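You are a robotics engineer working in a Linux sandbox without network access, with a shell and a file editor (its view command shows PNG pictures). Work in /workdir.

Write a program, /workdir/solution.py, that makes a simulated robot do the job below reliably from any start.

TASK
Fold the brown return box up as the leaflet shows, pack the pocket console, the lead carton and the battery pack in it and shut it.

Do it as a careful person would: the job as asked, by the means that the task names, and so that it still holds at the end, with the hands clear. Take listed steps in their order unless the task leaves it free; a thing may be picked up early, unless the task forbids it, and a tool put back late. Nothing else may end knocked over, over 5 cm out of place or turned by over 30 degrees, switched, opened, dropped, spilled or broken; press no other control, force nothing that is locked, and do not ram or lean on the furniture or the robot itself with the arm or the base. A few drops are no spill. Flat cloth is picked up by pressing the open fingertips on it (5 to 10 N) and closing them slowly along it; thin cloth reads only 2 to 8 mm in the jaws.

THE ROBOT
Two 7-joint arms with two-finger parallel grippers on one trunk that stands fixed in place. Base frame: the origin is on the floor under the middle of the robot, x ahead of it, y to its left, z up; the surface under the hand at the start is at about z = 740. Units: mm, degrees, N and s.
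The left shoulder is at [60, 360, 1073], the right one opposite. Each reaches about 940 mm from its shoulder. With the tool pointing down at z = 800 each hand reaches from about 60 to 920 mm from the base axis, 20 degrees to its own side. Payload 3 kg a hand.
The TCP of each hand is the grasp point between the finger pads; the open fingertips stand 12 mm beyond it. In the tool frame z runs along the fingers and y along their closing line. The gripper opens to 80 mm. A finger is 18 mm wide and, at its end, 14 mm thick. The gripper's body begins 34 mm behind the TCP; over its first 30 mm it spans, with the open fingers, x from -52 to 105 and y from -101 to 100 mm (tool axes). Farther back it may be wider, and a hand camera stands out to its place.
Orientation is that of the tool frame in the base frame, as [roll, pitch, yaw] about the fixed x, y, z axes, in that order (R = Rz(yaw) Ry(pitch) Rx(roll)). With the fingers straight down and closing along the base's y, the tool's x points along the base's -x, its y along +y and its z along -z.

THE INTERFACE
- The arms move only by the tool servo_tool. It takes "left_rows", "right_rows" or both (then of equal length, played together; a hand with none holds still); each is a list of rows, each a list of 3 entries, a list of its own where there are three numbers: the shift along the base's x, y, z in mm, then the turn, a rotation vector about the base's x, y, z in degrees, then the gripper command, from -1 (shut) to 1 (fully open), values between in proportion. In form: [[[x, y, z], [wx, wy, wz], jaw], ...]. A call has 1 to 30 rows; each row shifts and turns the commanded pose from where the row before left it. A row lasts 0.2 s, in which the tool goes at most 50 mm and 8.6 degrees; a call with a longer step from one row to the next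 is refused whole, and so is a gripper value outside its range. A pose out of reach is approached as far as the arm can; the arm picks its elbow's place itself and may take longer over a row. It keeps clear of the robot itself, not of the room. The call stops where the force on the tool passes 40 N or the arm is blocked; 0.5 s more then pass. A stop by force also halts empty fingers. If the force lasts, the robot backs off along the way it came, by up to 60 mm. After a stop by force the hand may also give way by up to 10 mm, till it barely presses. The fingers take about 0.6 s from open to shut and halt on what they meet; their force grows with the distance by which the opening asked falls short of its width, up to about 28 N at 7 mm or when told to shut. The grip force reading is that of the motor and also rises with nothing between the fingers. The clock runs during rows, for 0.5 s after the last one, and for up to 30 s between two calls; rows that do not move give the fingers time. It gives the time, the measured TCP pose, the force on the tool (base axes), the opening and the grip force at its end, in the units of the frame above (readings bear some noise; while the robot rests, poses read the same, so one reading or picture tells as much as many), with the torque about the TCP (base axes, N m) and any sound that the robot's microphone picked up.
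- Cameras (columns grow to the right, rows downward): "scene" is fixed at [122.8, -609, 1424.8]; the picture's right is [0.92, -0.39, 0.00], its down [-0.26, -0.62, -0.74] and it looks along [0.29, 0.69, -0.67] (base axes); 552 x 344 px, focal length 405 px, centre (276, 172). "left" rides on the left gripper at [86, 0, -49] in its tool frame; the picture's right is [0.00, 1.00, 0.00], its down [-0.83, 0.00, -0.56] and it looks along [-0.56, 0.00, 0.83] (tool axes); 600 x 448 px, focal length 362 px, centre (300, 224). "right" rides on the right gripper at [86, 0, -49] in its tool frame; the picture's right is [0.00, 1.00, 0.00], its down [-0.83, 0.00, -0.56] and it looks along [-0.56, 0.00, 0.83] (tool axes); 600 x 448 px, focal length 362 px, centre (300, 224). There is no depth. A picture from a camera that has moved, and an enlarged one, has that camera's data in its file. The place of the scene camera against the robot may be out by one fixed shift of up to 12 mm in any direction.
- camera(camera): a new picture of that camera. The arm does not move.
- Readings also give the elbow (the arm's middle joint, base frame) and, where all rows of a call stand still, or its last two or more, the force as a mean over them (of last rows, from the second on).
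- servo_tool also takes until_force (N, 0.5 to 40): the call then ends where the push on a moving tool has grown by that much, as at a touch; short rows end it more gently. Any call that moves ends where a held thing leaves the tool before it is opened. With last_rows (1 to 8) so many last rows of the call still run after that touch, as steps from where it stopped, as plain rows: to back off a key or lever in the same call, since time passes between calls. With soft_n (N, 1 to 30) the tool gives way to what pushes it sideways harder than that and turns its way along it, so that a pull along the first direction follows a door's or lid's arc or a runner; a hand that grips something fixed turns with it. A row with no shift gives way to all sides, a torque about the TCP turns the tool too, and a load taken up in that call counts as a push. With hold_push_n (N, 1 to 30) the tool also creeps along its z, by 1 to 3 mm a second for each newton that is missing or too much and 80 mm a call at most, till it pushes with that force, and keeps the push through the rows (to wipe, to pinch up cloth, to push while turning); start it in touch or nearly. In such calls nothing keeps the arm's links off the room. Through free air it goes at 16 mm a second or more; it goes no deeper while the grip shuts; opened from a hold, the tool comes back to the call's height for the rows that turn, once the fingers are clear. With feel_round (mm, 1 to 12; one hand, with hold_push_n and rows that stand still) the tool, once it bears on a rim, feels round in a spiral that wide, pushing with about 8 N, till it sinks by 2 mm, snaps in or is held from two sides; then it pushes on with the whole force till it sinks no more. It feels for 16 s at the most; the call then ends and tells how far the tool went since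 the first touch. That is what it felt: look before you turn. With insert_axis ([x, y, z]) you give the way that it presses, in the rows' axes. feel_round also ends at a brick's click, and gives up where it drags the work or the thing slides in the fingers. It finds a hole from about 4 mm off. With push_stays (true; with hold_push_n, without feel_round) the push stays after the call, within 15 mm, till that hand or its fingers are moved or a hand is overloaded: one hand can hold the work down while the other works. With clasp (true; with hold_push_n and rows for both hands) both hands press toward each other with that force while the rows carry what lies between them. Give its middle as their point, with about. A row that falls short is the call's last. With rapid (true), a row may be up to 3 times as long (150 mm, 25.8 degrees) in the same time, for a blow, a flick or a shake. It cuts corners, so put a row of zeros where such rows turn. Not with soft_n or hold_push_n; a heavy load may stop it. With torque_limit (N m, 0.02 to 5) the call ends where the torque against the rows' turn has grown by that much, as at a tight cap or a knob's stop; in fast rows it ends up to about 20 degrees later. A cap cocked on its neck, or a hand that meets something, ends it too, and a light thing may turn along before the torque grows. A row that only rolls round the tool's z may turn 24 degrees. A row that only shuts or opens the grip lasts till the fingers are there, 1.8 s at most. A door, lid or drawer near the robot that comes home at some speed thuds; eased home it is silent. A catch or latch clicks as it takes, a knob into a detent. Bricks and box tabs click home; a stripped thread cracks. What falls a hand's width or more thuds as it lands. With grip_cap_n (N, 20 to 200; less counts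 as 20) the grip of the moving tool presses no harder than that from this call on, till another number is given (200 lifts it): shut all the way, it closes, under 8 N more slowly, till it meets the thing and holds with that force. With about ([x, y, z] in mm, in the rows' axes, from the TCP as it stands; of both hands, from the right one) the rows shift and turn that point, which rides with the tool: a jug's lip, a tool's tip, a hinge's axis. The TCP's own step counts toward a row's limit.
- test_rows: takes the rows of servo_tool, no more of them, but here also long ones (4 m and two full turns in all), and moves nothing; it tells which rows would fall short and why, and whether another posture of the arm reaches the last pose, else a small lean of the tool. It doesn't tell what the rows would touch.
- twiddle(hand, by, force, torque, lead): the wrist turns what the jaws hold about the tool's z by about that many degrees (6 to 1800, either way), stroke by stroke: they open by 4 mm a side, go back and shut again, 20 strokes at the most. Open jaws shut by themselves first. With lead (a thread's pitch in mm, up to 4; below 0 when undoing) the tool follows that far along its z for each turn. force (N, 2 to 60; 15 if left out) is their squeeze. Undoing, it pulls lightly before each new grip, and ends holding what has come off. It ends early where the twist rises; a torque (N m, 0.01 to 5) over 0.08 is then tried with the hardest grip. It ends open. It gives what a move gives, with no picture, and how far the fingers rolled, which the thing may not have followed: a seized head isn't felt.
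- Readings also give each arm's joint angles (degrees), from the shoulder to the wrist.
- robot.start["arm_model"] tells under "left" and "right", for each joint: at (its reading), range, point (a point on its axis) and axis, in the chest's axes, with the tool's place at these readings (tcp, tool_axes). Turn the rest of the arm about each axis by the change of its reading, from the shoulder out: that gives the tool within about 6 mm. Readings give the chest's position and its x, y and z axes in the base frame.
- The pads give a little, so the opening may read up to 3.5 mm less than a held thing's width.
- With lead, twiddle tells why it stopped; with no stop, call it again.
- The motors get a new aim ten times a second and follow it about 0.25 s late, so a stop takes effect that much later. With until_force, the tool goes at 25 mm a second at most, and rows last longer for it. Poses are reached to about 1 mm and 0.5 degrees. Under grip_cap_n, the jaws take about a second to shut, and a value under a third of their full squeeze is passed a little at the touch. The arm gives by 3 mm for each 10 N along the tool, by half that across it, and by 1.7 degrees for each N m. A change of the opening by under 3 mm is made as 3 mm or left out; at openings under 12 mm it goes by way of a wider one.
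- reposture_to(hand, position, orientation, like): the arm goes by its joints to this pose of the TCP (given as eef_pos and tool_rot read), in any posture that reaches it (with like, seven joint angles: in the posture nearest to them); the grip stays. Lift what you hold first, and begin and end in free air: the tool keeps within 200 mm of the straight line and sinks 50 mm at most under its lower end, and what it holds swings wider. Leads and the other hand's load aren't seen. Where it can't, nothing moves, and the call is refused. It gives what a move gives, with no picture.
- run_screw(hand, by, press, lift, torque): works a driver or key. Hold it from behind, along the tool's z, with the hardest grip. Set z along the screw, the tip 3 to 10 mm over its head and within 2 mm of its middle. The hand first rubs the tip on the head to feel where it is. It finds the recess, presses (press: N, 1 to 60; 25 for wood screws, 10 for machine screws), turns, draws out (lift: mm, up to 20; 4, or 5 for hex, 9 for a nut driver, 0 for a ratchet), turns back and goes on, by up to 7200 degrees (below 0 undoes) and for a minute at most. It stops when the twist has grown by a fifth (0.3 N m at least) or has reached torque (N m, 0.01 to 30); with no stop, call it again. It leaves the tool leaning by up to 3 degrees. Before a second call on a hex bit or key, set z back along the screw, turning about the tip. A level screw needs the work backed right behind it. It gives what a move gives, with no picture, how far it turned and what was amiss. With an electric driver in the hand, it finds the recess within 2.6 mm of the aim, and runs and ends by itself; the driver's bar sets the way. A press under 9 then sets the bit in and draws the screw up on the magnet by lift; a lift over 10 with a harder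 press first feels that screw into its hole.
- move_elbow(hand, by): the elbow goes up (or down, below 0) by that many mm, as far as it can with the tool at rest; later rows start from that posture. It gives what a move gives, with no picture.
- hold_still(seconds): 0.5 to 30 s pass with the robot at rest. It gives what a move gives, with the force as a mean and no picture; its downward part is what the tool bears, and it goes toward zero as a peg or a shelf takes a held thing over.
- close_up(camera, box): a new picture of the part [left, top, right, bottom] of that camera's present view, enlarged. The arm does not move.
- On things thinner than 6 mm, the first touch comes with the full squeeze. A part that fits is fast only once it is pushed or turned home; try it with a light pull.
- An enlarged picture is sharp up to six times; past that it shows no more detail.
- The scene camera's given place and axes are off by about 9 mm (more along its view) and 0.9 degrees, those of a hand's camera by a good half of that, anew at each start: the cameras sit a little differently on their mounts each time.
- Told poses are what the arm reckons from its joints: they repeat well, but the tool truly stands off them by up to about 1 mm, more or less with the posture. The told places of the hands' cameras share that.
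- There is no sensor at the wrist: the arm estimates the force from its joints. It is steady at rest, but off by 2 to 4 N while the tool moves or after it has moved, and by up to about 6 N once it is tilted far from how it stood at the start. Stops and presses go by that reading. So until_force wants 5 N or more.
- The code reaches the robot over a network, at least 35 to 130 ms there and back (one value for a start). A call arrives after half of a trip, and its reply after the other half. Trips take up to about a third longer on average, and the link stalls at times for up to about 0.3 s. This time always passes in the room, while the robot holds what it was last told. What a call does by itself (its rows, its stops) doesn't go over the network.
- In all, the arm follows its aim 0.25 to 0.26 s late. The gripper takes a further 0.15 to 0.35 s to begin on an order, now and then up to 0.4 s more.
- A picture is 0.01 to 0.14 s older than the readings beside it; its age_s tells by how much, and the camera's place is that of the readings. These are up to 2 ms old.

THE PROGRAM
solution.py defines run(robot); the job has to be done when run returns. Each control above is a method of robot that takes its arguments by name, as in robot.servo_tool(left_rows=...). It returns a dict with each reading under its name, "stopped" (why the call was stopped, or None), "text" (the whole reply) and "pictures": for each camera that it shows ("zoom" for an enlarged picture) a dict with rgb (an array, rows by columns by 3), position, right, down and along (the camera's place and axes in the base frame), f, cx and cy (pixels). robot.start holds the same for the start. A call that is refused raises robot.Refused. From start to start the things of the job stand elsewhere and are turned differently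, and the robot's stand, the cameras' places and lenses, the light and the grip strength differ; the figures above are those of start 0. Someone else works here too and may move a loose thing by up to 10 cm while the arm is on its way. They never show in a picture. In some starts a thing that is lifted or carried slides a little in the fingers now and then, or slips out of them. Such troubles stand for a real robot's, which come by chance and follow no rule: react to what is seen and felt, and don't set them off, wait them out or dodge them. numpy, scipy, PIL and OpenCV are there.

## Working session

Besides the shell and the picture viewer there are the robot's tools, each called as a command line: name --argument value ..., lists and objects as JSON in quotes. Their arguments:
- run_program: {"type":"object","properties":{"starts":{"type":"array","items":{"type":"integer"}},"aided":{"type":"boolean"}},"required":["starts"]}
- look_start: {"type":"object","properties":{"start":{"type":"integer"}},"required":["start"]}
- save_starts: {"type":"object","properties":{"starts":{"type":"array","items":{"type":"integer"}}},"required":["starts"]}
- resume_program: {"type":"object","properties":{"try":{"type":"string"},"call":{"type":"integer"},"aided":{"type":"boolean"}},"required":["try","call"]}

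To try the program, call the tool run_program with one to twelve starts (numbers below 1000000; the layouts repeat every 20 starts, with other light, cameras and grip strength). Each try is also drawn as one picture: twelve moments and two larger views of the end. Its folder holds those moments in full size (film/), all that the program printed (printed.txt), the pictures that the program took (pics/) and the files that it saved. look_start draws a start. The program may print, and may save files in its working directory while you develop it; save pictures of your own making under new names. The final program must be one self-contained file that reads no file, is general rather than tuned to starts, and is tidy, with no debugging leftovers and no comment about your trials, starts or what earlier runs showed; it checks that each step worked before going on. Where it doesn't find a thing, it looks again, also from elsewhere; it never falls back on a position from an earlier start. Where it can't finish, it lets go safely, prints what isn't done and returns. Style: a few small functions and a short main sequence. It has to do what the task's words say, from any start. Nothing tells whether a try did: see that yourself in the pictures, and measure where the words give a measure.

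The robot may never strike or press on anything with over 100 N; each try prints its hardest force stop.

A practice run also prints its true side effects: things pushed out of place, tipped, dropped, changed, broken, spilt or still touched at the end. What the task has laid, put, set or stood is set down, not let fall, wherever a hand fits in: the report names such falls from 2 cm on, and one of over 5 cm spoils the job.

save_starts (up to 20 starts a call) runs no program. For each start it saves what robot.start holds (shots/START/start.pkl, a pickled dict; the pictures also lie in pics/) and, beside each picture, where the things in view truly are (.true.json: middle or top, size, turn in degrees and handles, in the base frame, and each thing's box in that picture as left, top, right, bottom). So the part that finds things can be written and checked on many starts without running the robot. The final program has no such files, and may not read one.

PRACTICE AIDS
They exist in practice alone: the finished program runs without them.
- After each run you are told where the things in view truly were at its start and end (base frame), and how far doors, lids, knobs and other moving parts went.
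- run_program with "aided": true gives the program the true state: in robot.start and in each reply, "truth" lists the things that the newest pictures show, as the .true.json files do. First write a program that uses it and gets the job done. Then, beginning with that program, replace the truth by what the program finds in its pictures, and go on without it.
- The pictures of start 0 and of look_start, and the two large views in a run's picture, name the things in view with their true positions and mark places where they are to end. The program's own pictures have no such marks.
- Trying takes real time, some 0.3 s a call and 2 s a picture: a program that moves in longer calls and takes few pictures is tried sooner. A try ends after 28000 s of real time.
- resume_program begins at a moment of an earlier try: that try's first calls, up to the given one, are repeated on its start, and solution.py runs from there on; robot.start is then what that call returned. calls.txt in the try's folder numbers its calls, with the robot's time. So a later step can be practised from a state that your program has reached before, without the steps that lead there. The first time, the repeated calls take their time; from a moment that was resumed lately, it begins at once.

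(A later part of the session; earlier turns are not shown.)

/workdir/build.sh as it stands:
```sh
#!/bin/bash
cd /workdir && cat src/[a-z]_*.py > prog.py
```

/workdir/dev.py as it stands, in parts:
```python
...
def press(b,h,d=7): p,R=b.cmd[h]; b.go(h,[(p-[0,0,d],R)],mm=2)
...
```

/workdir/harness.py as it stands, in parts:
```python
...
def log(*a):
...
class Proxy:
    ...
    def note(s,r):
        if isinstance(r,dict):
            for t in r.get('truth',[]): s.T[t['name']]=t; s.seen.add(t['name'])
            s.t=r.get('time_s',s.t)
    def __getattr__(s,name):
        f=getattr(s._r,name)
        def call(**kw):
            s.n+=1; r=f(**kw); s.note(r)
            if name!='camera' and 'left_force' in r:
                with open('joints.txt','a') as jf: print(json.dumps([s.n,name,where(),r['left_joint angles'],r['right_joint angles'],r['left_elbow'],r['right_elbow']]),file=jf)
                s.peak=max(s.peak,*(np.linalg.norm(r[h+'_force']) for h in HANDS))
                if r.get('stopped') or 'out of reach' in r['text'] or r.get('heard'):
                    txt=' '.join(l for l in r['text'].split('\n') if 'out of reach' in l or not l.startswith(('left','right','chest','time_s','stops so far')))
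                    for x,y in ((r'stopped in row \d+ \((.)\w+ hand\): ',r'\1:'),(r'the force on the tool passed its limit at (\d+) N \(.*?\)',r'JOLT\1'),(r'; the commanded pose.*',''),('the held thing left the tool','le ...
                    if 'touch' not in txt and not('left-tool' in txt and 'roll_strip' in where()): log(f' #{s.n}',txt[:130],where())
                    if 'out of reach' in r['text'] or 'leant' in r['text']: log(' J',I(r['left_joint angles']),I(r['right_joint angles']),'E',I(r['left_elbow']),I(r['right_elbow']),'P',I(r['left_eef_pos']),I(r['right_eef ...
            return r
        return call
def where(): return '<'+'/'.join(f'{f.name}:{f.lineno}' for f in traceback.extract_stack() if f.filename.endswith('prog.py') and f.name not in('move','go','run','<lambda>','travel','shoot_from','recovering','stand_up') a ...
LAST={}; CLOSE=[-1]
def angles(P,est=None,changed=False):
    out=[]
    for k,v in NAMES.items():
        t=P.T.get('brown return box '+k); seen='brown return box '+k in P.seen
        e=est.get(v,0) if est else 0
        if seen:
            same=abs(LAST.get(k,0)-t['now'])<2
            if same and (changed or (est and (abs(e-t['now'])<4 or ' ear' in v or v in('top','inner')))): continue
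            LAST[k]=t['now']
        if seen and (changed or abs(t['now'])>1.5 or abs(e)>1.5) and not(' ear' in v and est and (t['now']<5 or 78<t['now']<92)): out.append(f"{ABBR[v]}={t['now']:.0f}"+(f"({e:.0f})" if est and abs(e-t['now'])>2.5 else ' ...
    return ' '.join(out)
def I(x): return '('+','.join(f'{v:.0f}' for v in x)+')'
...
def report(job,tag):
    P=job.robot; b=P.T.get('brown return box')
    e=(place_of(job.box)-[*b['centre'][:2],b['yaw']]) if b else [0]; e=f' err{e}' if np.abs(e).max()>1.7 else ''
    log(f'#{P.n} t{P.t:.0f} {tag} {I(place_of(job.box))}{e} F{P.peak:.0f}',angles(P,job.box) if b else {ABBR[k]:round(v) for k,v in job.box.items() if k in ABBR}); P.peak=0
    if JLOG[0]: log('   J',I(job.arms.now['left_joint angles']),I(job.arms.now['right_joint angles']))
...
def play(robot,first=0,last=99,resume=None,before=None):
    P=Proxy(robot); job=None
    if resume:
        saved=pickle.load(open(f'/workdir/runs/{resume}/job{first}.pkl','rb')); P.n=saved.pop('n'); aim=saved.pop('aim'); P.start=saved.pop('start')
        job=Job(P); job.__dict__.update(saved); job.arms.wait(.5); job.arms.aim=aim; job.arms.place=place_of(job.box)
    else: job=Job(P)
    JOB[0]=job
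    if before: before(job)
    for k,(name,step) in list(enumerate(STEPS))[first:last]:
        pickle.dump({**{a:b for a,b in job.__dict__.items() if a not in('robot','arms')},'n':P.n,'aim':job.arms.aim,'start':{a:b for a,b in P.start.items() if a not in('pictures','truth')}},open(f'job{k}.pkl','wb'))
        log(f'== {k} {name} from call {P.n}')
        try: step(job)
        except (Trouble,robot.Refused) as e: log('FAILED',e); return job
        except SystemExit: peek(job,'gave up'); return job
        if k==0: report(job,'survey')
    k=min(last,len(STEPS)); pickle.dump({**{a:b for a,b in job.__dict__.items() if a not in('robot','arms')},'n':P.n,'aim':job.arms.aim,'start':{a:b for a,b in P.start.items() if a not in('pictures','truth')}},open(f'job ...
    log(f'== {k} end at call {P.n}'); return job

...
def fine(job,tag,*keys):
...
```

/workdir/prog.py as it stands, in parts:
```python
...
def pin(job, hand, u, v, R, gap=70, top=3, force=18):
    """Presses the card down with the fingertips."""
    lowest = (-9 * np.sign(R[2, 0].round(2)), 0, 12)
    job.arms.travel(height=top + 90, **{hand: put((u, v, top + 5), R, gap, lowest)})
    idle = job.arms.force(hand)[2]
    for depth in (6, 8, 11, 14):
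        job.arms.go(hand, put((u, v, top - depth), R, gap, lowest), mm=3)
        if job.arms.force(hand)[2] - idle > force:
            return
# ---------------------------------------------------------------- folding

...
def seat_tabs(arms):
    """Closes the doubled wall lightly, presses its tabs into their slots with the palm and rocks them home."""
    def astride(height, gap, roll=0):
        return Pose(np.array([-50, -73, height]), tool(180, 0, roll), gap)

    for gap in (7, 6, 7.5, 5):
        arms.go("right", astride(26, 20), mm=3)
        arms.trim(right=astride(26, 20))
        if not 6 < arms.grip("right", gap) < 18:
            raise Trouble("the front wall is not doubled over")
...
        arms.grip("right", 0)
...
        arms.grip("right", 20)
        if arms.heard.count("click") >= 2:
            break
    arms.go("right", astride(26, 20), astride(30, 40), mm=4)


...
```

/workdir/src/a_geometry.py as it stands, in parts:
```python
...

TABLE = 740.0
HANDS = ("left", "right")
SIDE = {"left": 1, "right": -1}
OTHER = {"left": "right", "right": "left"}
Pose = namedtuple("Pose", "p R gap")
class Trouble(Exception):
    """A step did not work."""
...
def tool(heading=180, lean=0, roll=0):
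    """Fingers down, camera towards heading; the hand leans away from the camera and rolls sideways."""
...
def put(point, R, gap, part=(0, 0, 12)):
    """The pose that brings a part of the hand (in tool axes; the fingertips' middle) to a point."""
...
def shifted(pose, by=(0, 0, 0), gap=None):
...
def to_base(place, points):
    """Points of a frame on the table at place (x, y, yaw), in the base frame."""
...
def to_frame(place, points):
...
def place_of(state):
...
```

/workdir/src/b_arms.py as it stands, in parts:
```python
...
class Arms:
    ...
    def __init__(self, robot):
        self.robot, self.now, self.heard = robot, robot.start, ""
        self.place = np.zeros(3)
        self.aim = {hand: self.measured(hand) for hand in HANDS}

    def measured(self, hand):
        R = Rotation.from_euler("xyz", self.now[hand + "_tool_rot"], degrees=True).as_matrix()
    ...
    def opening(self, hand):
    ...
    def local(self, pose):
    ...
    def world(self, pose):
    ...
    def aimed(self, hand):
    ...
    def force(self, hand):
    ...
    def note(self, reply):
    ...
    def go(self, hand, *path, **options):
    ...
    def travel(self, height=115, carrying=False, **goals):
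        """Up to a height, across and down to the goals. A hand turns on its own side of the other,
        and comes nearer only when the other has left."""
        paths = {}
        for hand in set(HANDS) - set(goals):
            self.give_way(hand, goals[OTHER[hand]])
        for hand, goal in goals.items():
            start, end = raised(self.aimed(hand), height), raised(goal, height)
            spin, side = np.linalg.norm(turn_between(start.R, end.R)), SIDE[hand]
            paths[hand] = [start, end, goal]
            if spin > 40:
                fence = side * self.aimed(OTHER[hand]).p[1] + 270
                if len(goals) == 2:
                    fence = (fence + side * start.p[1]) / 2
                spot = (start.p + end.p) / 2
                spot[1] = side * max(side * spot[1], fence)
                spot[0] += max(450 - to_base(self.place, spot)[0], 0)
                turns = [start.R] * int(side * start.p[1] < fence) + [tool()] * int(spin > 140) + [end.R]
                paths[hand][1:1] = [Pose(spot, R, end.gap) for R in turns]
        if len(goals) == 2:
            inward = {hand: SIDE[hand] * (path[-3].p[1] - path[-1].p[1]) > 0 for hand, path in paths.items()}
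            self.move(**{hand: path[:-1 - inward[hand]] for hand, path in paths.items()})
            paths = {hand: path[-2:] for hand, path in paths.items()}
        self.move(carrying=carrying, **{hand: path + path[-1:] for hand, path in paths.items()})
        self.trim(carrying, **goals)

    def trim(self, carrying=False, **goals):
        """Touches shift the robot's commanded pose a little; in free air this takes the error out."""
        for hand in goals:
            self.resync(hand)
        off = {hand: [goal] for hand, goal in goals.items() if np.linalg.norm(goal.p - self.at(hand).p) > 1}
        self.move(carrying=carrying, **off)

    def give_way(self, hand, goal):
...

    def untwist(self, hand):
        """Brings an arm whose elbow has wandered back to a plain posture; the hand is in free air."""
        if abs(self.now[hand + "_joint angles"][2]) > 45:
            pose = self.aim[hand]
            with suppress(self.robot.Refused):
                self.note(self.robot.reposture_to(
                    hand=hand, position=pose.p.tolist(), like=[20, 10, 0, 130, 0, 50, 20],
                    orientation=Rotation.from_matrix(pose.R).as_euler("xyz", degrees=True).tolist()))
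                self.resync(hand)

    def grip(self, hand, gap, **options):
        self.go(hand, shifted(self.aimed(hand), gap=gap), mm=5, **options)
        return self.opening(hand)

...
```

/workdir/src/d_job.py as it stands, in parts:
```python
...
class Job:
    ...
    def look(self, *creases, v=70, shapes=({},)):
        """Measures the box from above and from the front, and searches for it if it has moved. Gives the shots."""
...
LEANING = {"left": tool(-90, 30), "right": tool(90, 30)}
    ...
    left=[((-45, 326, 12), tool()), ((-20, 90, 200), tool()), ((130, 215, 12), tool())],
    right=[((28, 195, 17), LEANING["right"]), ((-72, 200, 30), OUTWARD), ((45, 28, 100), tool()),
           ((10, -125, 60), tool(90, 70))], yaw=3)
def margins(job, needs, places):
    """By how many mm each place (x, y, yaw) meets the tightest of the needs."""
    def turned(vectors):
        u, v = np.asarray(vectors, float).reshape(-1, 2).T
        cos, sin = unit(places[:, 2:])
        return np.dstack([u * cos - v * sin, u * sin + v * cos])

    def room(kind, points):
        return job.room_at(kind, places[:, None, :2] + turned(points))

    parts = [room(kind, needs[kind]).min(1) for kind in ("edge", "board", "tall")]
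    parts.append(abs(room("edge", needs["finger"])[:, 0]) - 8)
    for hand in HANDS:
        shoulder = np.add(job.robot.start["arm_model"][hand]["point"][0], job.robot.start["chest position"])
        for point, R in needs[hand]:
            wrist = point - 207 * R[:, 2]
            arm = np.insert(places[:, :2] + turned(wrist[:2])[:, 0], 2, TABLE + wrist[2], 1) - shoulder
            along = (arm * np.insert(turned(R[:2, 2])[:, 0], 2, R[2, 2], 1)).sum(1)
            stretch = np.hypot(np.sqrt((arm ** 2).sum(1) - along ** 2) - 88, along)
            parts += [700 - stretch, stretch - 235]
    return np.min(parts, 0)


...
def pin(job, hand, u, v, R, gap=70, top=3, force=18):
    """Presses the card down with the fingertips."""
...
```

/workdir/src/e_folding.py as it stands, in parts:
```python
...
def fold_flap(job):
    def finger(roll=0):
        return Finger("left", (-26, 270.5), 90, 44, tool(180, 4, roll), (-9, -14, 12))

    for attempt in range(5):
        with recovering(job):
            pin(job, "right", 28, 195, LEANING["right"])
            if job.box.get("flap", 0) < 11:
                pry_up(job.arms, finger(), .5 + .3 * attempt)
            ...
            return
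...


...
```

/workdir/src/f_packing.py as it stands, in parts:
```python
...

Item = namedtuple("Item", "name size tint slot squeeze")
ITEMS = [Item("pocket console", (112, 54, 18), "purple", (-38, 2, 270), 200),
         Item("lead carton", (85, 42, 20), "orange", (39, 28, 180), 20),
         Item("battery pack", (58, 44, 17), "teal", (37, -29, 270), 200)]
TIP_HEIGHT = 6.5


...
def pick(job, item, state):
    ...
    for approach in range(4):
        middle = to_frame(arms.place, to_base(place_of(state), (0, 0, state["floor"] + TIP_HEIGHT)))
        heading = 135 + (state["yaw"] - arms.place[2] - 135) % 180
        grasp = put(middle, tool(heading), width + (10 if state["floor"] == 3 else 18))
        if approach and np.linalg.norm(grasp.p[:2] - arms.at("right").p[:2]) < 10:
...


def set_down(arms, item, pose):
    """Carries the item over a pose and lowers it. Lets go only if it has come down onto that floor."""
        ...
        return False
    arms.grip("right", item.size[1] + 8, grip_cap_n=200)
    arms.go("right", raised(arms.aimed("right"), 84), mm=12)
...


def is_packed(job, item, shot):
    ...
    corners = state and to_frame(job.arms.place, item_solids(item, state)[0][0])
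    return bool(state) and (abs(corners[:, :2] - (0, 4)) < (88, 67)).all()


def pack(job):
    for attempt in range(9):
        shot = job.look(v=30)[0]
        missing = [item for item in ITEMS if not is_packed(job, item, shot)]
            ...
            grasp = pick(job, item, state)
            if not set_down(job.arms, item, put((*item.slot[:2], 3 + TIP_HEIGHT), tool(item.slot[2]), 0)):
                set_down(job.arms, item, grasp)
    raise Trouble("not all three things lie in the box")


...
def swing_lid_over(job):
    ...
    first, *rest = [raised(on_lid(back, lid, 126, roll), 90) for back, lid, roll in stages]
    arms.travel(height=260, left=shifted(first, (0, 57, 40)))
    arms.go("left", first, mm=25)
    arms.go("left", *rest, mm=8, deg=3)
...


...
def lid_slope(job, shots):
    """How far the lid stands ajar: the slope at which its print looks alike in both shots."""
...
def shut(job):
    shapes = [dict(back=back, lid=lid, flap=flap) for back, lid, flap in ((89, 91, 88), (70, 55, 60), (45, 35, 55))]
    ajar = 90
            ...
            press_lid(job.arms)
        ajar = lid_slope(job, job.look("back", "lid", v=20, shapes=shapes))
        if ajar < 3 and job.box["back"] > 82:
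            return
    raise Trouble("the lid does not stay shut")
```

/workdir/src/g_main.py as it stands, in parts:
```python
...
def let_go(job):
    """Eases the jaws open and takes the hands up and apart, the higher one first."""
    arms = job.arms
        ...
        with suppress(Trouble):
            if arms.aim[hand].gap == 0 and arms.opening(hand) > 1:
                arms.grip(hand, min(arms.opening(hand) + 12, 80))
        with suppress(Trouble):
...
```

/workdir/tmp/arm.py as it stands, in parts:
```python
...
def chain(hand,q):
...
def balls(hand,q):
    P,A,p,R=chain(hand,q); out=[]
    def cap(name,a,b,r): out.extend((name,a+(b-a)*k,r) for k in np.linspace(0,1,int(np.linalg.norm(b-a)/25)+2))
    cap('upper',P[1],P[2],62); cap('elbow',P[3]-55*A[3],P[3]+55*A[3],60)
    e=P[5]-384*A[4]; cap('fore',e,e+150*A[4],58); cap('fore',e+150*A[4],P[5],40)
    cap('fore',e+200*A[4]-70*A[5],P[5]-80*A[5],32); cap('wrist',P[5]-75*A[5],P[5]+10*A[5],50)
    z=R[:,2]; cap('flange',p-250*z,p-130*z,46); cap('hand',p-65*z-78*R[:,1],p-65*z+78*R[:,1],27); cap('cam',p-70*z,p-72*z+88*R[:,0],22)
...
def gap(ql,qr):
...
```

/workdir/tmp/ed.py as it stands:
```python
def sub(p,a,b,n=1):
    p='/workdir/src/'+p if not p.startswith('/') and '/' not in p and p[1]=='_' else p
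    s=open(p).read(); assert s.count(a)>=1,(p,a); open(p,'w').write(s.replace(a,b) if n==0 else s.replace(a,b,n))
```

resume_program --try "086_start2" --call 246

```text
start 2: the program ran to its end; ended at 500 s after 1 calls; force stops 0; side effects: parcel lid is still touched; picture: runs/089_start2/film.png
truly, at the start (base frame, mm): brown return box middle [587.0, 222.0, 741.0], turned 57.0 degrees; pocket console middle [600.0, -65.0, 757.0], turned 177.0 degrees; brown return box inside top [586.0, 223.0, 743.0], turned 57.0 degrees; lead carton middle [591.0, -155.0, 758.0], turned 170.0 degrees; battery pack middle [581.0, -239.0, 756.0], turned 180.0 degrees; brown return box back wall middle [502.0, 278.0, 741.0], turned to -0.0 degrees (shut 90.0, open 0.0); brown return box lid middle [421.0, 331.0, 741.0], turned to -0.0 degrees (shut 90.0, open 0.0); brown return box right back ear middle [569.0, 380.0, 741.0], turned to 0.0 degrees (shut 90.0, open 0.0); brown return box left back ear middle [435.0, 176.0, 741.0], turned to 0.0 degrees (shut 90.0, open 0.0); order board middle [592.0, -145.0, 744.0], turned 174.0 degrees; brown return box right lid wing middle [479.0, 426.0, 741.0], turned to 0.0 degrees (shut 90.0, open 0.0); brown return box left lid wing middle [357.0, 240.0, 741.0], turned to 0.0 degrees (shut 90.0, open 0.0); brown return box right side middle [654.0, 324.0, 741.0], turned to -0.0 degrees (shut 90.0, open 0.0); brown return box left side middle [520.0, 120.0, 741.0], turned to 0.0 degrees (shut 90.0, open 0.0); brown return box lid flap middle [343.0, 382.0, 741.0], turned to 0.0 degrees (shut 90.0, open 0.0); brown return box front wall middle [673.0, 166.0, 741.0], turned to -0.0 degrees (shut 90.0, open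 0.0)
truly, at the end (base frame, mm): brown return box middle [474.0, 148.0, 742.0], turned 3.0 degrees; pocket console middle [600.0, -65.0, 757.0], turned 177.0 degrees; brown return box inside top [474.0, 150.0, 743.0], turned 3.0 degrees; lead carton middle [591.0, -155.0, 758.0], turned 170.0 degrees; battery pack middle [581.0, -239.0, 756.0], turned 180.0 degrees; brown return box lid middle [464.0, 347.0, 741.0], turned to 0.0 degrees (shut 90.0, open 0.0); brown return box lid flap middle [459.0, 439.0, 742.0], turned to 0.0 degrees (shut 90.0, open 0.0); brown return box right lid wing middle [575.0, 356.0, 742.0], turned to 0.4 degrees (shut 90.0, open 0.0); brown return box back wall middle [469.0, 250.0, 742.0], turned to -0.0 degrees (shut 90.0, open 0.0); brown return box right back ear middle [538.0, 228.0, 768.0], turned to 82.8 degrees (shut 90.0, open 0.0); brown return box left lid wing middle [352.0, 344.0, 742.0], turned to 0.1 degrees (shut 90.0, open 0.0); brown return box left back ear middle [401.0, 221.0, 768.0], turned to 83.9 degrees (shut 90.0, open 0.0); brown return box right side middle [571.0, 153.0, 767.0], turned to 88.9 degrees (shut 90.0, open 0.0); brown return box left side middle [377.0, 143.0, 767.0], turned to 88.8 degrees (shut 90.0, open 0.0); brown return box inner wall middle [477.0, 78.0, 769.0], turned to 99.9 degrees (shut 90.0, open 0.0); brown return box wall top middle [477.0, 75.0, 793.0], turned to 79.1 degrees (shut 90.0, open 0.0)
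truly, parts that move: brown return box back wall turns from 90 (shut) to 0 (open) degrees: -0 at the start, -0 to -0 on the way, -0 at the end; brown return box lid turns from 90 (shut) to 0 (open) degrees: -0 at the start, -0 to -0 on the way, 0 at the end; brown return box right back ear turns from 90 (shut) to 0 (open) degrees: 0 at the start, 0 to 82.8 on the way, 82.8 at the end; brown return box left back ear turns from 90 (shut) to 0 (open) degrees: 0 at the start, 0 to 83.9 on the way, 83.9 at the end; brown return box right lid wing turns from 90 (shut) to 0 (open) degrees: 0 at the start, 0 to 0.4 on the way, 0.4 at the end; brown return box left lid wing turns from 90 (shut) to 0 (open) degrees: 0 at the start, 0 to 0.1 on the way, 0.1 at the end; brown return box right side turns from 90 (shut) to 0 (open) degrees: -0 at the start, -0 to 88.9 on the way, 88.9 at the end; brown return box left side turns from 90 (shut) to 0 (open) degrees: 0 at the start, 0 to 88.8 on the way, 88.8 at the end
```

```bash
cd /workdir && ./l 330; ./pm 1 1 1.5
```

```text
/workdir/runs/089_start2
time_s: 499.8
left_eef_pos: [422.7, 478.7, 768.2]
left_tool_rot: [-179.9, -4.5, -176.7]
left_force: [0.5, -1.3, -1.7]
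left_ft_torque: [0.06, 0.14, 0.02]
left_opening: 0.0
left_finger_force: 25.7
left_joint angles: [-18.1, 17.4, -0.4, 154.4, -4.2, 12.6, -11.0]
left_elbow: [225.0, 414.2, 1350.0]
right_eef_pos: [493.4, 345.6, 758.0]
right_tool_rot: [180.0, -30.4, 93.3]
right_force: [0.2, 0.0, 1.6]
right_ft_torque: [0.0, 0.07, -0.13]
right_opening: 69.8
right_finger_force: 0.3
right_joint angles: [71.5, 73.5, -25.2, 57.9, 67.1, 38.9, 105.8]
right_elbow: [196.1, -64.0, 1090.9]
left joints allow a turn about the tool's z of: [240.0, 0.0]
the left forearm leant on something, up to 18 N
chest position: [0.2, -0.2, 1073.1]
chest axes: [[1.0, 0.0, 0.0], [0.0, 1.0, 0.0001], [0.0, -0.0001, 1.0]]
stops so far: 1
stopped in row 10 (right hand): the arm was blocked (hand on something outside); the commanded pose is now the measured one
```

View /workdir/tmp/m.png

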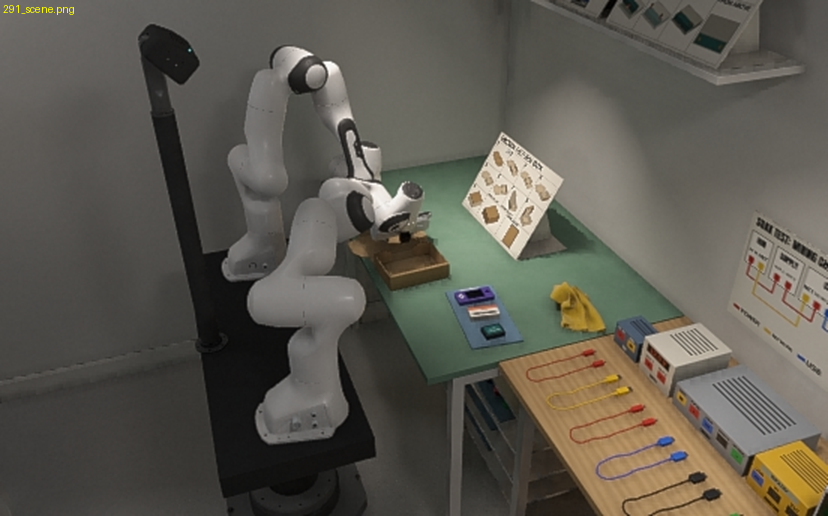

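```bash
cd /workdir && python3 - <<'E'
import sys; sys.path.insert(0,'/workdir/tmp')
from ed import sub
sub('/workdir/tmp/arm.py',"""    e=P[5]-384*A[4]; cap('fore',e,e+150*A[4],58); cap('fore',e+150*A[4],P[5],40)
    cap('fore',e+200*A[4]-70*A[5],P[5]-80*A[5],32); cap('wrist',P[5]-75*A[5],P[5]+10*A[5],50)""","""    e=P[5]+384*A[4]; cap('fore',e,e-150*A[4],58); cap('fore',e-150*A[4],P[5],40)
    cap('fore',e-200*A[4]+70*A[5],P[5]+80*A[5],32); cap('wrist',P[5]+75*A[5],P[5]-10*A[5],50)""")
from arm import *
P,A,p,R=chain('left',[0,0,0,90,0,90,0]); print(P.tolist().__len__(),P,A.round(1).tolist(),p)
P,A,p,R=chain('right',[0,0,0,90,0,90,0]); print(A.round(1).tolist())
print(gap([-26.7, 36.2, 26.9, 128.7, 14.4, 17.7, 78.3],[56.6, 33.8, 1.2, 102.9, 9.4, 35.7, -45.1]),gap((10,-24,-5,149,2,69,15),(43,47,12,90,-11,45,51)))
print(gap([-18.1, 17.4, -0.4, 154.4, -4.2, 12.6, -11.0],[71.5, 73.5, -25.2, 57.9, 67.1, 38.9, 105.8]))
for h,q in (('left',[-18.1, 17.4, -0.4, 154.4, -4.2, 12.6, -11.0]),('right',[71.5, 73.5, -25.2, 57.9, 67.1, 38.9, 105.8])): print(chain(h,q)[0][3:].tolist().__len__(),chain(h,q)[0][3:])
E
python3 tmp/arm.py all 088_start2 | cut -c1-150 | tail -6; sed -n '238,247p' runs/086_start2/calls.txt
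```

```text
7 [[  60.  360. 1073.]
 [  60.  360. 1073.]
 [  60.  360. 1389.]
 [ 143.  360. 1389.]
 [ 527.  360. 1472.]
 [ 527.  360. 1472.]
 [ 614.  360. 1365.]] [[0.0, 0.0, -1.0], [0.0, 1.0, 0.0], [-0.0, 0.0, -1.0], [0.0, 1.0, 0.0], [-1.0, 0.0, -0.0], [0.0, 1.0, 0.0], [-0.0, -0.0, 1.0]] [ 615.  360. 1265.]
[[0.0, 0.0, 1.0], [-0.0, 1.0, 0.0], [0.0, -0.0, 1.0], [0.0, 1.0, -0.0], [1.0, -0.0, -0.0], [0.0, 1.0, 0.0], [-0.0, -0.0, -1.0]]
(np.float64(-61.3349741916897), 'hand-fore', np.float64(550.0224881524291), 'elbow') (np.float64(2.0304315571615916), 'hand-flange', np.float64(491.0692129599429), 'elbow')
(np.float64(12.343221754723757), 'hand-fore', np.float64(583.9785884341774), 'hand')
4 [[ 224.  414. 1350.]
 [ 354.  458.  982.]
 [ 354.  458.  982.]
 [ 430.  479.  868.]]
4 [[ 196.  -64. 1091.]
 [ 416.  216.  925.]
 [ 416.  216.  925.]
 [ 496.  295.  845.]]
245 servo_ <pin:634> (5,-2,-30,125,-10,79,-18) (72,74,-27,58,69,40,106) sw 5 42 gap 186 hand-fore y 680 hand
246 servo_ <pin:634> (5,-2,-30,125,-10,79,-18) (72,74,-27,58,69,40,106) sw 5 42 gap 187 hand-fore y 680 hand
247 servo_ <> (-20,18,1,154,-5,12,-11) (72,74,-27,58,69,40,106) sw 2 42 gap 10 hand-cam y 663 hand
248 servo_ <trim:249> (-19,18,-0,154,-6,12,-10) (72,74,-27,58,69,40,106) sw -1 42 gap 15 hand-fore y 586 hand
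250 move_e <> (-19,18,-0,154,-6,12,-10) (72,74,-27,58,69,40,106) sw -1 42 gap 15 hand-fore y 586 hand
251 move_e <> (-19,18,-0,154,-6,12,-10) (55,70,5,61,30,28,117) sw -1 -8 gap -21 hand-fore y 586 hand
238 481.0 s camera
239 484.6 s servo_tool
240 491.2 s servo_tool
241 492.2 s servo_tool
242 493.6 s servo_tool
243 494.3 s servo_tool
244 495.3 s servo_tool
245 496.3 s servo_tool
246 499.8 s servo_tool
247 502.9 s servo_tool
```

```bash
cd /workdir && python3 - <<'E'
import sys; sys.path.insert(0,'/workdir/tmp')
from ed import sub
sub('/workdir/tmp/arm.py',"P,A,p,R=chain(hand,q); out=[]","P,A,p,R=chain(hand,q); out=[]; A[4]*=SIDE[hand]")
sub('b_arms.py','''        self.aim = {hand: self.measured(hand) for hand in HANDS}
''','''        self.aim = {hand: self.measured(hand) for hand in HANDS}
        self.shoulders = {hand: np.add(self.now["arm_model"][hand]["point"][0], self.now["chest position"]) for hand in HANDS}
''')
sub('b_arms.py','''        self.trim(carrying, **goals)

''','''        for hand in goals:
            self.lift_elbow(hand)
        self.trim(carrying, **goals)

''')
sub('b_arms.py','''    def untwist(self, hand):
        """Brings an arm whose elbow has wandered back to a plain posture; the hand is in free air."""
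        if abs(self.now[hand + "_joint angles"][2]) > 45:
            pose = self.aim[hand]
            with suppress(self.robot.Refused):
                self.note(self.robot.reposture_to(
                    hand=hand, position=pose.p.tolist(), like=[20, 10, 0, 130, 0, 50, 20],
''','''    def lift_elbow(self, hand):
        """Raises an elbow that has swung out sideways, towards a wall or the other arm."""
        pose, shoulder = self.measured(hand), self.shoulders[hand]
        reach, elbow = (pose.p - WRIST * pose.R[:, 2] - shoulder)[:2], (self.now[hand + "_elbow"] - shoulder)[:2]
        if abs(reach[0] * elbow[1] - reach[1] * elbow[0]) > 70 * np.linalg.norm(reach):
            with suppress(self.robot.Refused):
                self.note(self.robot.move_elbow(hand=hand, by=150))

    def untwist(self, hand):
        """Brings an arm whose shoulder joints have wound up back to a plain posture; the hand is in free air."""
        first, _, third = self.now[hand + "_joint angles"][:3]
        if abs(third) > 25:
            pose = self.aim[hand]
            with suppress(self.robot.Refused):
                self.note(self.robot.reposture_to(
                    hand=hand, position=pose.p.tolist(), like=[float(np.clip(first + third, -30, 70)), 10, 0, 130, 0, 50, 20],
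''')
sub('a_geometry.py','TABLE = 740.0\n','TABLE = 740.0\nWRIST = 207.0  # from the TCP back to the wrist\n')
sub('d_job.py','''        shoulder = np.add(job.robot.start["arm_model"][hand]["point"][0], job.robot.start["chest position"])
''','')
sub('d_job.py','point - 207 * R[:, 2]','point - WRIST * R[:, 2]')
sub('d_job.py','TABLE + wrist[2], 1) - shoulder','TABLE + wrist[2], 1) - job.arms.shoulders[hand]')
sub('e_folding.py','pin(job, "right", 28, 195, LEANING["right"])','pin(job, "right", 36, 182, LEANING["right"])')
sub('d_job.py','((28, 195, 17), LEANING["right"])','((36, 182, 17), LEANING["right"])')
# packing
sub('f_packing.py','''Item = namedtuple("Item", "name size tint slot squeeze")
ITEMS = [Item("pocket console", (112, 54, 18), "purple", (-38, 2, 270), 200),
         Item("lead carton", (85, 42, 20), "orange", (39, 28, 180), 20),
         Item("battery pack", (58, 44, 17), "teal", (37, -29, 270), 200)]
TIP_HEIGHT = 6.5
''','''# slot: u, v and the hand's heading in the box; the carton is held off its middle, so that the fingers miss the ears
Item = namedtuple("Item", "name size tint slot off_middle squeeze")
ITEMS = [Item("pocket console", (112, 54, 18), "purple", (-39, 4, 270), 0, 200),
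         Item("lead carton", (85, 42, 20), "orange", (39, 32, 180), 18, 20),
         Item("battery pack", (58, 44, 17), "teal", (38, -27, 270), 0, 200)]


def holding(item, floor, heading, gap=0):
    """The pose in which the fingers are round an item whose middle lies over that point of a floor."""
    return put(floor, tool(heading), gap, (-item.off_middle, 0, 18.5))
''')
sub('f_packing.py','''        middle = to_frame(arms.place, to_base(place_of(state), (0, 0, state["floor"] + TIP_HEIGHT)))
''','''        middle = to_frame(arms.place, to_base(place_of(state), (0, 0, state["floor"])))
''')
sub('f_packing.py','put(middle, tool(heading), width + (10 if state["floor"] == 3 else 18))','holding(item, middle, heading, width + (8 if state["floor"] == 3 else 18))')
sub('f_packing.py','item.size[1] + 8, grip_cap_n=200','item.size[1] + 5, grip_cap_n=200')
sub('f_packing.py','''            if not set_down(job.arms, item, put((*item.slot[:2], 3 + TIP_HEIGHT), tool(item.slot[2]), 0)):
                set_down(job.arms, item, grasp)
''','''            home = homes.setdefault(item, job.arms.world(grasp))
            poses = holding(item, (*item.slot[:2], 3), item.slot[2]), job.arms.local(home)
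            if not any(set_down(job.arms, item, pose) for pose in poses):
                raise Trouble(f"there is no room for the {item.name}")
''')
sub('f_packing.py','''def pack(job):
''','''def pack(job):
    homes = {}
''')
sub('f_packing.py','(abs(corners[:, :2] - (0, 4)) < (88, 67)).all()','(abs(corners[:, :2] - (0, 7)) < (89, 69)).all()')
sub('f_packing.py','''    arms.travel(height=260, left=shifted(first, (0, 57, 40)))
''','''    for R in (tool(180, 0, 30), first.R):
        arms.travel(height=230, left=Pose(first.p + (0, 50, 140), R, 0))
    arms.travel(height=0, left=shifted(first, (0, 50, 35)))
''')
sub('f_packing.py','shapes = [dict(back=back, lid=lid, flap=flap) for back, lid, flap in ((89, 91, 88), (70, 55, 60), (45, 35, 55))]','shapes = [{}] + [dict(back=back, lid=lid, flap=flap) for back, lid, flap in ((89, 91, 88), (70, 55, 60), (45, 35, 55))]')
sub('f_packing.py','''        ajar = lid_slope(job, job.look("back", "lid", v=20, shapes=shapes))
        if ajar < 3 and job.box["back"] > 82:
''','''        shots = job.look("back", "lid", v=20, shapes=shapes)
        ajar = lid_slope(job, shots) if job.box["back"] > 80 else 90
        if ajar < 3:
''')
sub('g_main.py','''    """Eases the jaws open and takes the hands up and apart, the higher one first."""''','''    """Sets down what is carried, eases the jaws open and takes the hands up and apart, the higher one first."""''')
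sub('g_main.py','''            if arms.aim[hand].gap == 0 and arms.opening(hand) > 1:
''','''            if arms.aim[hand].gap == 0 and arms.opening(hand) > 30:
                arms.go(hand, shifted(arms.aimed(hand), (0, 0, 15 - arms.aimed(hand).p[2])), mm=5, until_force=8)
            if arms.aim[hand].gap == 0 and arms.opening(hand) > 1:
''')
sub('/workdir/harness.py',"            for t in r.get('truth',[]): s.T[t['name']]=t; s.seen.add(t['name'])","""            for t in r.get('truth',[]):
                old=s.T.get(t['name'])
                if old and 'centre' in t and not t['name'].startswith('brown') and 'centre' in old:
                    d=np.subtract(t['centre'],old['centre'])
                    if np.abs(d).max()>1.5 and not(t['name'] in [i.name for i in ITEMS] and 'pack' in where() and 'pick' not in where() and 'find' not in where()): log(f' #{s.n} MOVED',t['name'][-8:],I(d))
                s.T[t['name']]=t; s.seen.add(t['name'])""")
sub('/workdir/harness.py',"if name!='camera' and 'left_force' in r:","if name=='move_elbow': r['text']=r['text'].replace('out of reach','')\n            if name!='camera' and 'left_force' in r:")
sub('/workdir/harness.py',"P.start=saved.pop('start')","P.start={**saved.pop('start'),**P.start}")
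E
./build.sh; cat > solution.py <<'E'
import sys; sys.path.insert(0,'/workdir')
from harness import *
import harness
def run(robot):
    K=('front','top','inner')
    def test(job):
        a=job.arms
        def astride(height, gap, roll=0,u=-50): return Pose(np.array([u, -73, height]), tool(180, 0, roll), gap)
        a.travel(right=astride(26,20)); a.grip('right',7); fine(job,'g7',*K)
        for z in (12,10,8):
            a.go("right", astride(z, 7), mm=1.5); fine(job,f'palm{z}',*K)
        a.grip('right',0); fine(job,'sq',*K)
        for z,r in ((9,6),(9,12),(9,18),(9,0),(9,-8),(9,12),(9,0)):
            a.go("right", astride(z, 0, r), mm=1.5, deg=1.5); fine(job,f'roll{r}',*K)
        a.grip('right',20); a.go("right", astride(26, 20), mm=4); fine(job,'up',*K)
    play(robot,5,5,'086_start3',test)
E
```

```text
(no output)
```

resume_program --try "086_start3" --call 214 --aided true

```text
start 3: the program ran to its end; ended at 455 s after 30 calls; force stops 0; side effects: none; picture: runs/090_start3/film.png
truly, at the start (base frame, mm): brown return box middle [619.0, 244.0, 741.0], turned 4.0 degrees; pocket console middle [619.0, -87.0, 757.0], turned -141.0 degrees; brown return box inside top [619.0, 246.0, 743.0], turned 4.0 degrees; lead carton middle [671.0, -160.0, 758.0], turned -148.0 degrees; battery pack middle [721.0, -229.0, 756.0], turned -138.0 degrees; brown return box left side middle [497.0, 236.0, 741.0], turned to 0.0 degrees (shut 90.0, open 0.0); brown return box left front ear middle [504.0, 134.0, 741.0], turned to -0.0 degrees (shut 90.0, open 0.0); brown return box left back ear middle [491.0, 338.0, 741.0], turned to 0.0 degrees (shut 90.0, open 0.0); brown return box front wall middle [626.0, 142.0, 741.0],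 turned to -0.0 degrees (shut 90.0, open 0.0); brown return box back wall middle [613.0, 346.0, 741.0], turned to -0.0 degrees (shut 90.0, open 0.0); order board middle [665.0, -152.0, 744.0], turned -144.0 degrees; brown return box wall top middle [628.0, 113.0, 741.0], turned to -0.0 degrees (shut 90.0, open 0.0); brown return box inner wall middle [630.0, 85.0, 741.0], turned to -0.0 degrees (shut 90.0, open 0.0); brown return box right side middle [741.0, 252.0, 741.0], turned to 0.0 degrees (shut 90.0, open 0.0); brown return box left lid wing middle [495.0, 439.0, 741.0], turned to 0.0 degrees (shut 90.0, open 0.0); brown return box lid middle [607.0, 443.0, 741.0], turned to 0.0 degrees (shut 90.0, open 0.0)
truly, at the end (base frame, mm): brown return box middle [594.0, 226.0, 742.0], turned -9.0 degrees; pocket console middle [619.0, -87.0, 757.0], turned -141.0 degrees; brown return box inside top [594.0, 228.0, 743.0], turned -9.0 degrees; brown return box left front ear middle [516.0, 164.0, 767.0], turned to 89.6 degrees (shut 90.0, open 0.0); brown return box front wall middle [582.0, 150.0, 767.0], turned to 89.4 degrees (shut 90.0, open 0.0); brown return box inner wall middle [583.0, 157.0, 768.0], turned to 90.2 degrees (shut 90.0, open 0.0); brown return box wall top middle [583.0, 154.0, 793.0], turned to 89.0 degrees (shut 90.0, open 0.0); brown return box left side middle [498.0, 241.0, 767.0], turned to 89.2 degrees (shut 90.0, open 0.0); brown return box right front ear middle [650.0, 144.0, 767.0], turned to 89.6 degrees (shut 90.0, open 0.0); brown return box left back ear middle [538.0, 312.0, 767.0], turned to 83.7 degrees (shut 90.0, open 0.0); brown return box right side middle [690.0, 212.0, 767.0], turned to 89.2 degrees (shut 90.0, open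 0.0); brown return box back wall middle [609.0, 327.0, 742.0], turned to -0.1 degrees (shut 90.0, open 0.0); brown return box right back ear middle [673.0, 292.0, 767.0], turned to 82.2 degrees (shut 90.0, open 0.0); brown return box lid middle [623.0, 423.0, 741.0], turned to 0.1 degrees (shut 90.0, open 0.0); brown return box left lid wing middle [514.0, 443.0, 742.0], turned to 0.0 degrees (shut 90.0, open 0.0); brown return box lid flap middle [637.0, 515.0, 742.0], turned to 0.0 degrees (shut 90.0, open 0.0)
truly, parts that move: brown return box left side turns from 90 (shut) to 0 (open) degrees: 0 at the start, 0 to 146.2 on the way, 89.2 at the end; brown return box left front ear turns from 90 (shut) to 0 (open) degrees: -0 at the start, -23.1 to 144.9 on the way, 89.6 at the end; brown return box left back ear turns from 90 (shut) to 0 (open) degrees: 0 at the start, -23.4 to 145.2 on the way, 83.7 at the end; brown return box front wall turns from 90 (shut) to 0 (open) degrees: -0 at the start, -0.3 to 90.5 on the way, 89.4 at the end; brown return box back wall turns from 90 (shut) to 0 (open) degrees: -0 at the start, -1.2 to 0.2 on the way, -0.1 at the end; brown return box wall top turns from 90 (shut) to 0 (open) degrees: -0 at the start, -0.1 to 89.6 on the way, 89 at the end; brown return box inner wall turns from 90 (shut) to 0 (open) degrees: -0 at the start, -0 to 109.3 on the way, 90.2 at the end; brown return box right side turns from 90 (shut) to 0 (open) degrees: 0 at the start, 0 to 153.5 on the way, 89.2 at the end
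```

```bash
cd /workdir && ./l
```

```text
/workdir/runs/090_start3
g7 r [-49.8 -73.4  26.3] (2,-1,0) 9.4 13.7 [89.6, 80.6, 99.8]
palm12 r [-48.8 -71.6  21.7] (-2,-3,16) 9.4 14.3 [89.8, 80.8, 99.6]
palm10 r [-48.9 -71.4  21. ] (-2,-5,18) 9.4 14.0 [89.8, 80.8, 99.6]
palm8 r [-48.9 -71.4  21. ] (-4,-7,22) 9.4 14.0 [89.8, 80.8, 99.6]
sq r [-48.8 -71.4  21. ] (-4,-7,22) 9.4 23.1 [89.8, 80.8, 99.6]
roll6 r [-48.2 -70.6  20.7] (-3,-6,19) 10.1 23.3 [90.5, 83.3, 97.3]
roll12 r [-48.2 -70.1  20.3] (-0,-4,19) 11.9 23.4 [90.5, 85.7, 94.8]
roll18 r [-48.2 -69.7  19.5] (-2,-5,19) 14.0 23.8 [90.5, 86.8, 93.7]
roll0 r [-48.  -70.9  20.3] (-3,-2,18) 9.4 22.9 [89.5, 86.7, 93.8]
roll-8 r [-47.7 -72.7  20.5] (-1,-6,19) 9.4 23.3 [89.5, 86.7, 93.8]
roll12 r [-47.8 -69.6  19.8] (1,-2,17) 11.9 23.1 [90.5, 89.6, 91.0]
roll0 r [-47.8 -70.3  20. ] (-0,-1,16) 9.4 23.1 [89.5, 89.6, 91.0]
up r [-49.7 -73.5  26.2] (-0,-1,1) 20.5 0.1 [89.4, 89.0, 90.2]
== 5 end at call 244
```

```bash
cd /workdir && python3 - <<'E'
import sys; sys.path.insert(0,'/workdir/tmp')
from ed import sub
sub('b_arms.py','''    def grip(self, hand, gap, **options):''','''    def press(self, hand, pose, force, mm=3):
        """Aims ever deeper under a pose that just touches, till the hand bears down with this force."""
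        idle = self.force(hand)[2]
        for depth in (6, 8, 11, 14, 17):
            self.go(hand, shifted(pose, (0, 0, -depth)), mm=mm)
            if self.force(hand)[2] - idle > force:
                return

    def grip(self, hand, gap, **options):''')
sub('d_job.py','''    idle = job.arms.force(hand)[2]
    for depth in (6, 8, 11, 14):
        job.arms.go(hand, put((u, v, top - depth), R, gap, lowest), mm=3)
        if job.arms.force(hand)[2] - idle > force:
            return
''','''    job.arms.press(hand, put((u, v, top), R, gap, lowest), force)
''')
sub('e_folding.py','''        arms.go("right", astride(10, gap), mm=1.5)
        arms.grip("right", 0)
        arms.go("right", astride(10.5, 0, 12), astride(10.5, 0), mm=1.5, deg=1.5)
''','''        arms.press("right", astride(22, gap), 24, mm=1.5)
        arms.grip("right", 0)
        arms.go("right", *(astride(arms.aimed("right").p[2], 0, roll) for roll in (13, -2) * 3), mm=1.5, deg=2)
''')
sub('/workdir/harness.py',"if f.filename.endswith('prog.py') and f.name not in('move','go',","if f.filename.endswith('prog.py') and f.name not in('move','go','press','grip','trim',")
sub('/workdir/harness.py',"f' err{e}' if np.abs(e).max()>1.7","f' err{e}' if np.abs(e).max()>3.2")
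sub('/workdir/harness.py',"if 'touch' not in txt and not(","if 'touch' not in txt and 'click, click' not in txt and not('left-tool' in txt and 'seat_tabs' in where()) and not(")
sub('/workdir/harness.py',"""    log(f'#{P.n} t{P.t:.0f} {tag} {I(place_of(job.box))}{e} F{P.peak:.0f}',""","""    pl=place_of(job.box); moved=np.abs(pl-LASTP).max()>8; LASTP[:]=pl
    log(f'#{P.n}'+(f' {I(pl)}' if moved else '')+e+(f' F{P.peak:.0f}' if P.peak>31 else ''),""")
sub('/workdir/harness.py',"LAST={};","LAST={}; LASTP=np.zeros(3);")
sub('/workdir/harness.py',"abs(e-t['now'])>2.5 else","abs(e-t['now'])>3.5 else")
sub('/workdir/harness.py',"(abs(e-t['now'])<4 or ' ear'","(abs(e-t['now'])<7 or ' ear'")
E
./build.sh; cat > solution.py <<'E'
import sys; sys.path.insert(0,'/workdir')
from harness import *
def run(robot):
    play(robot)
E
```

```text
(no output)
```

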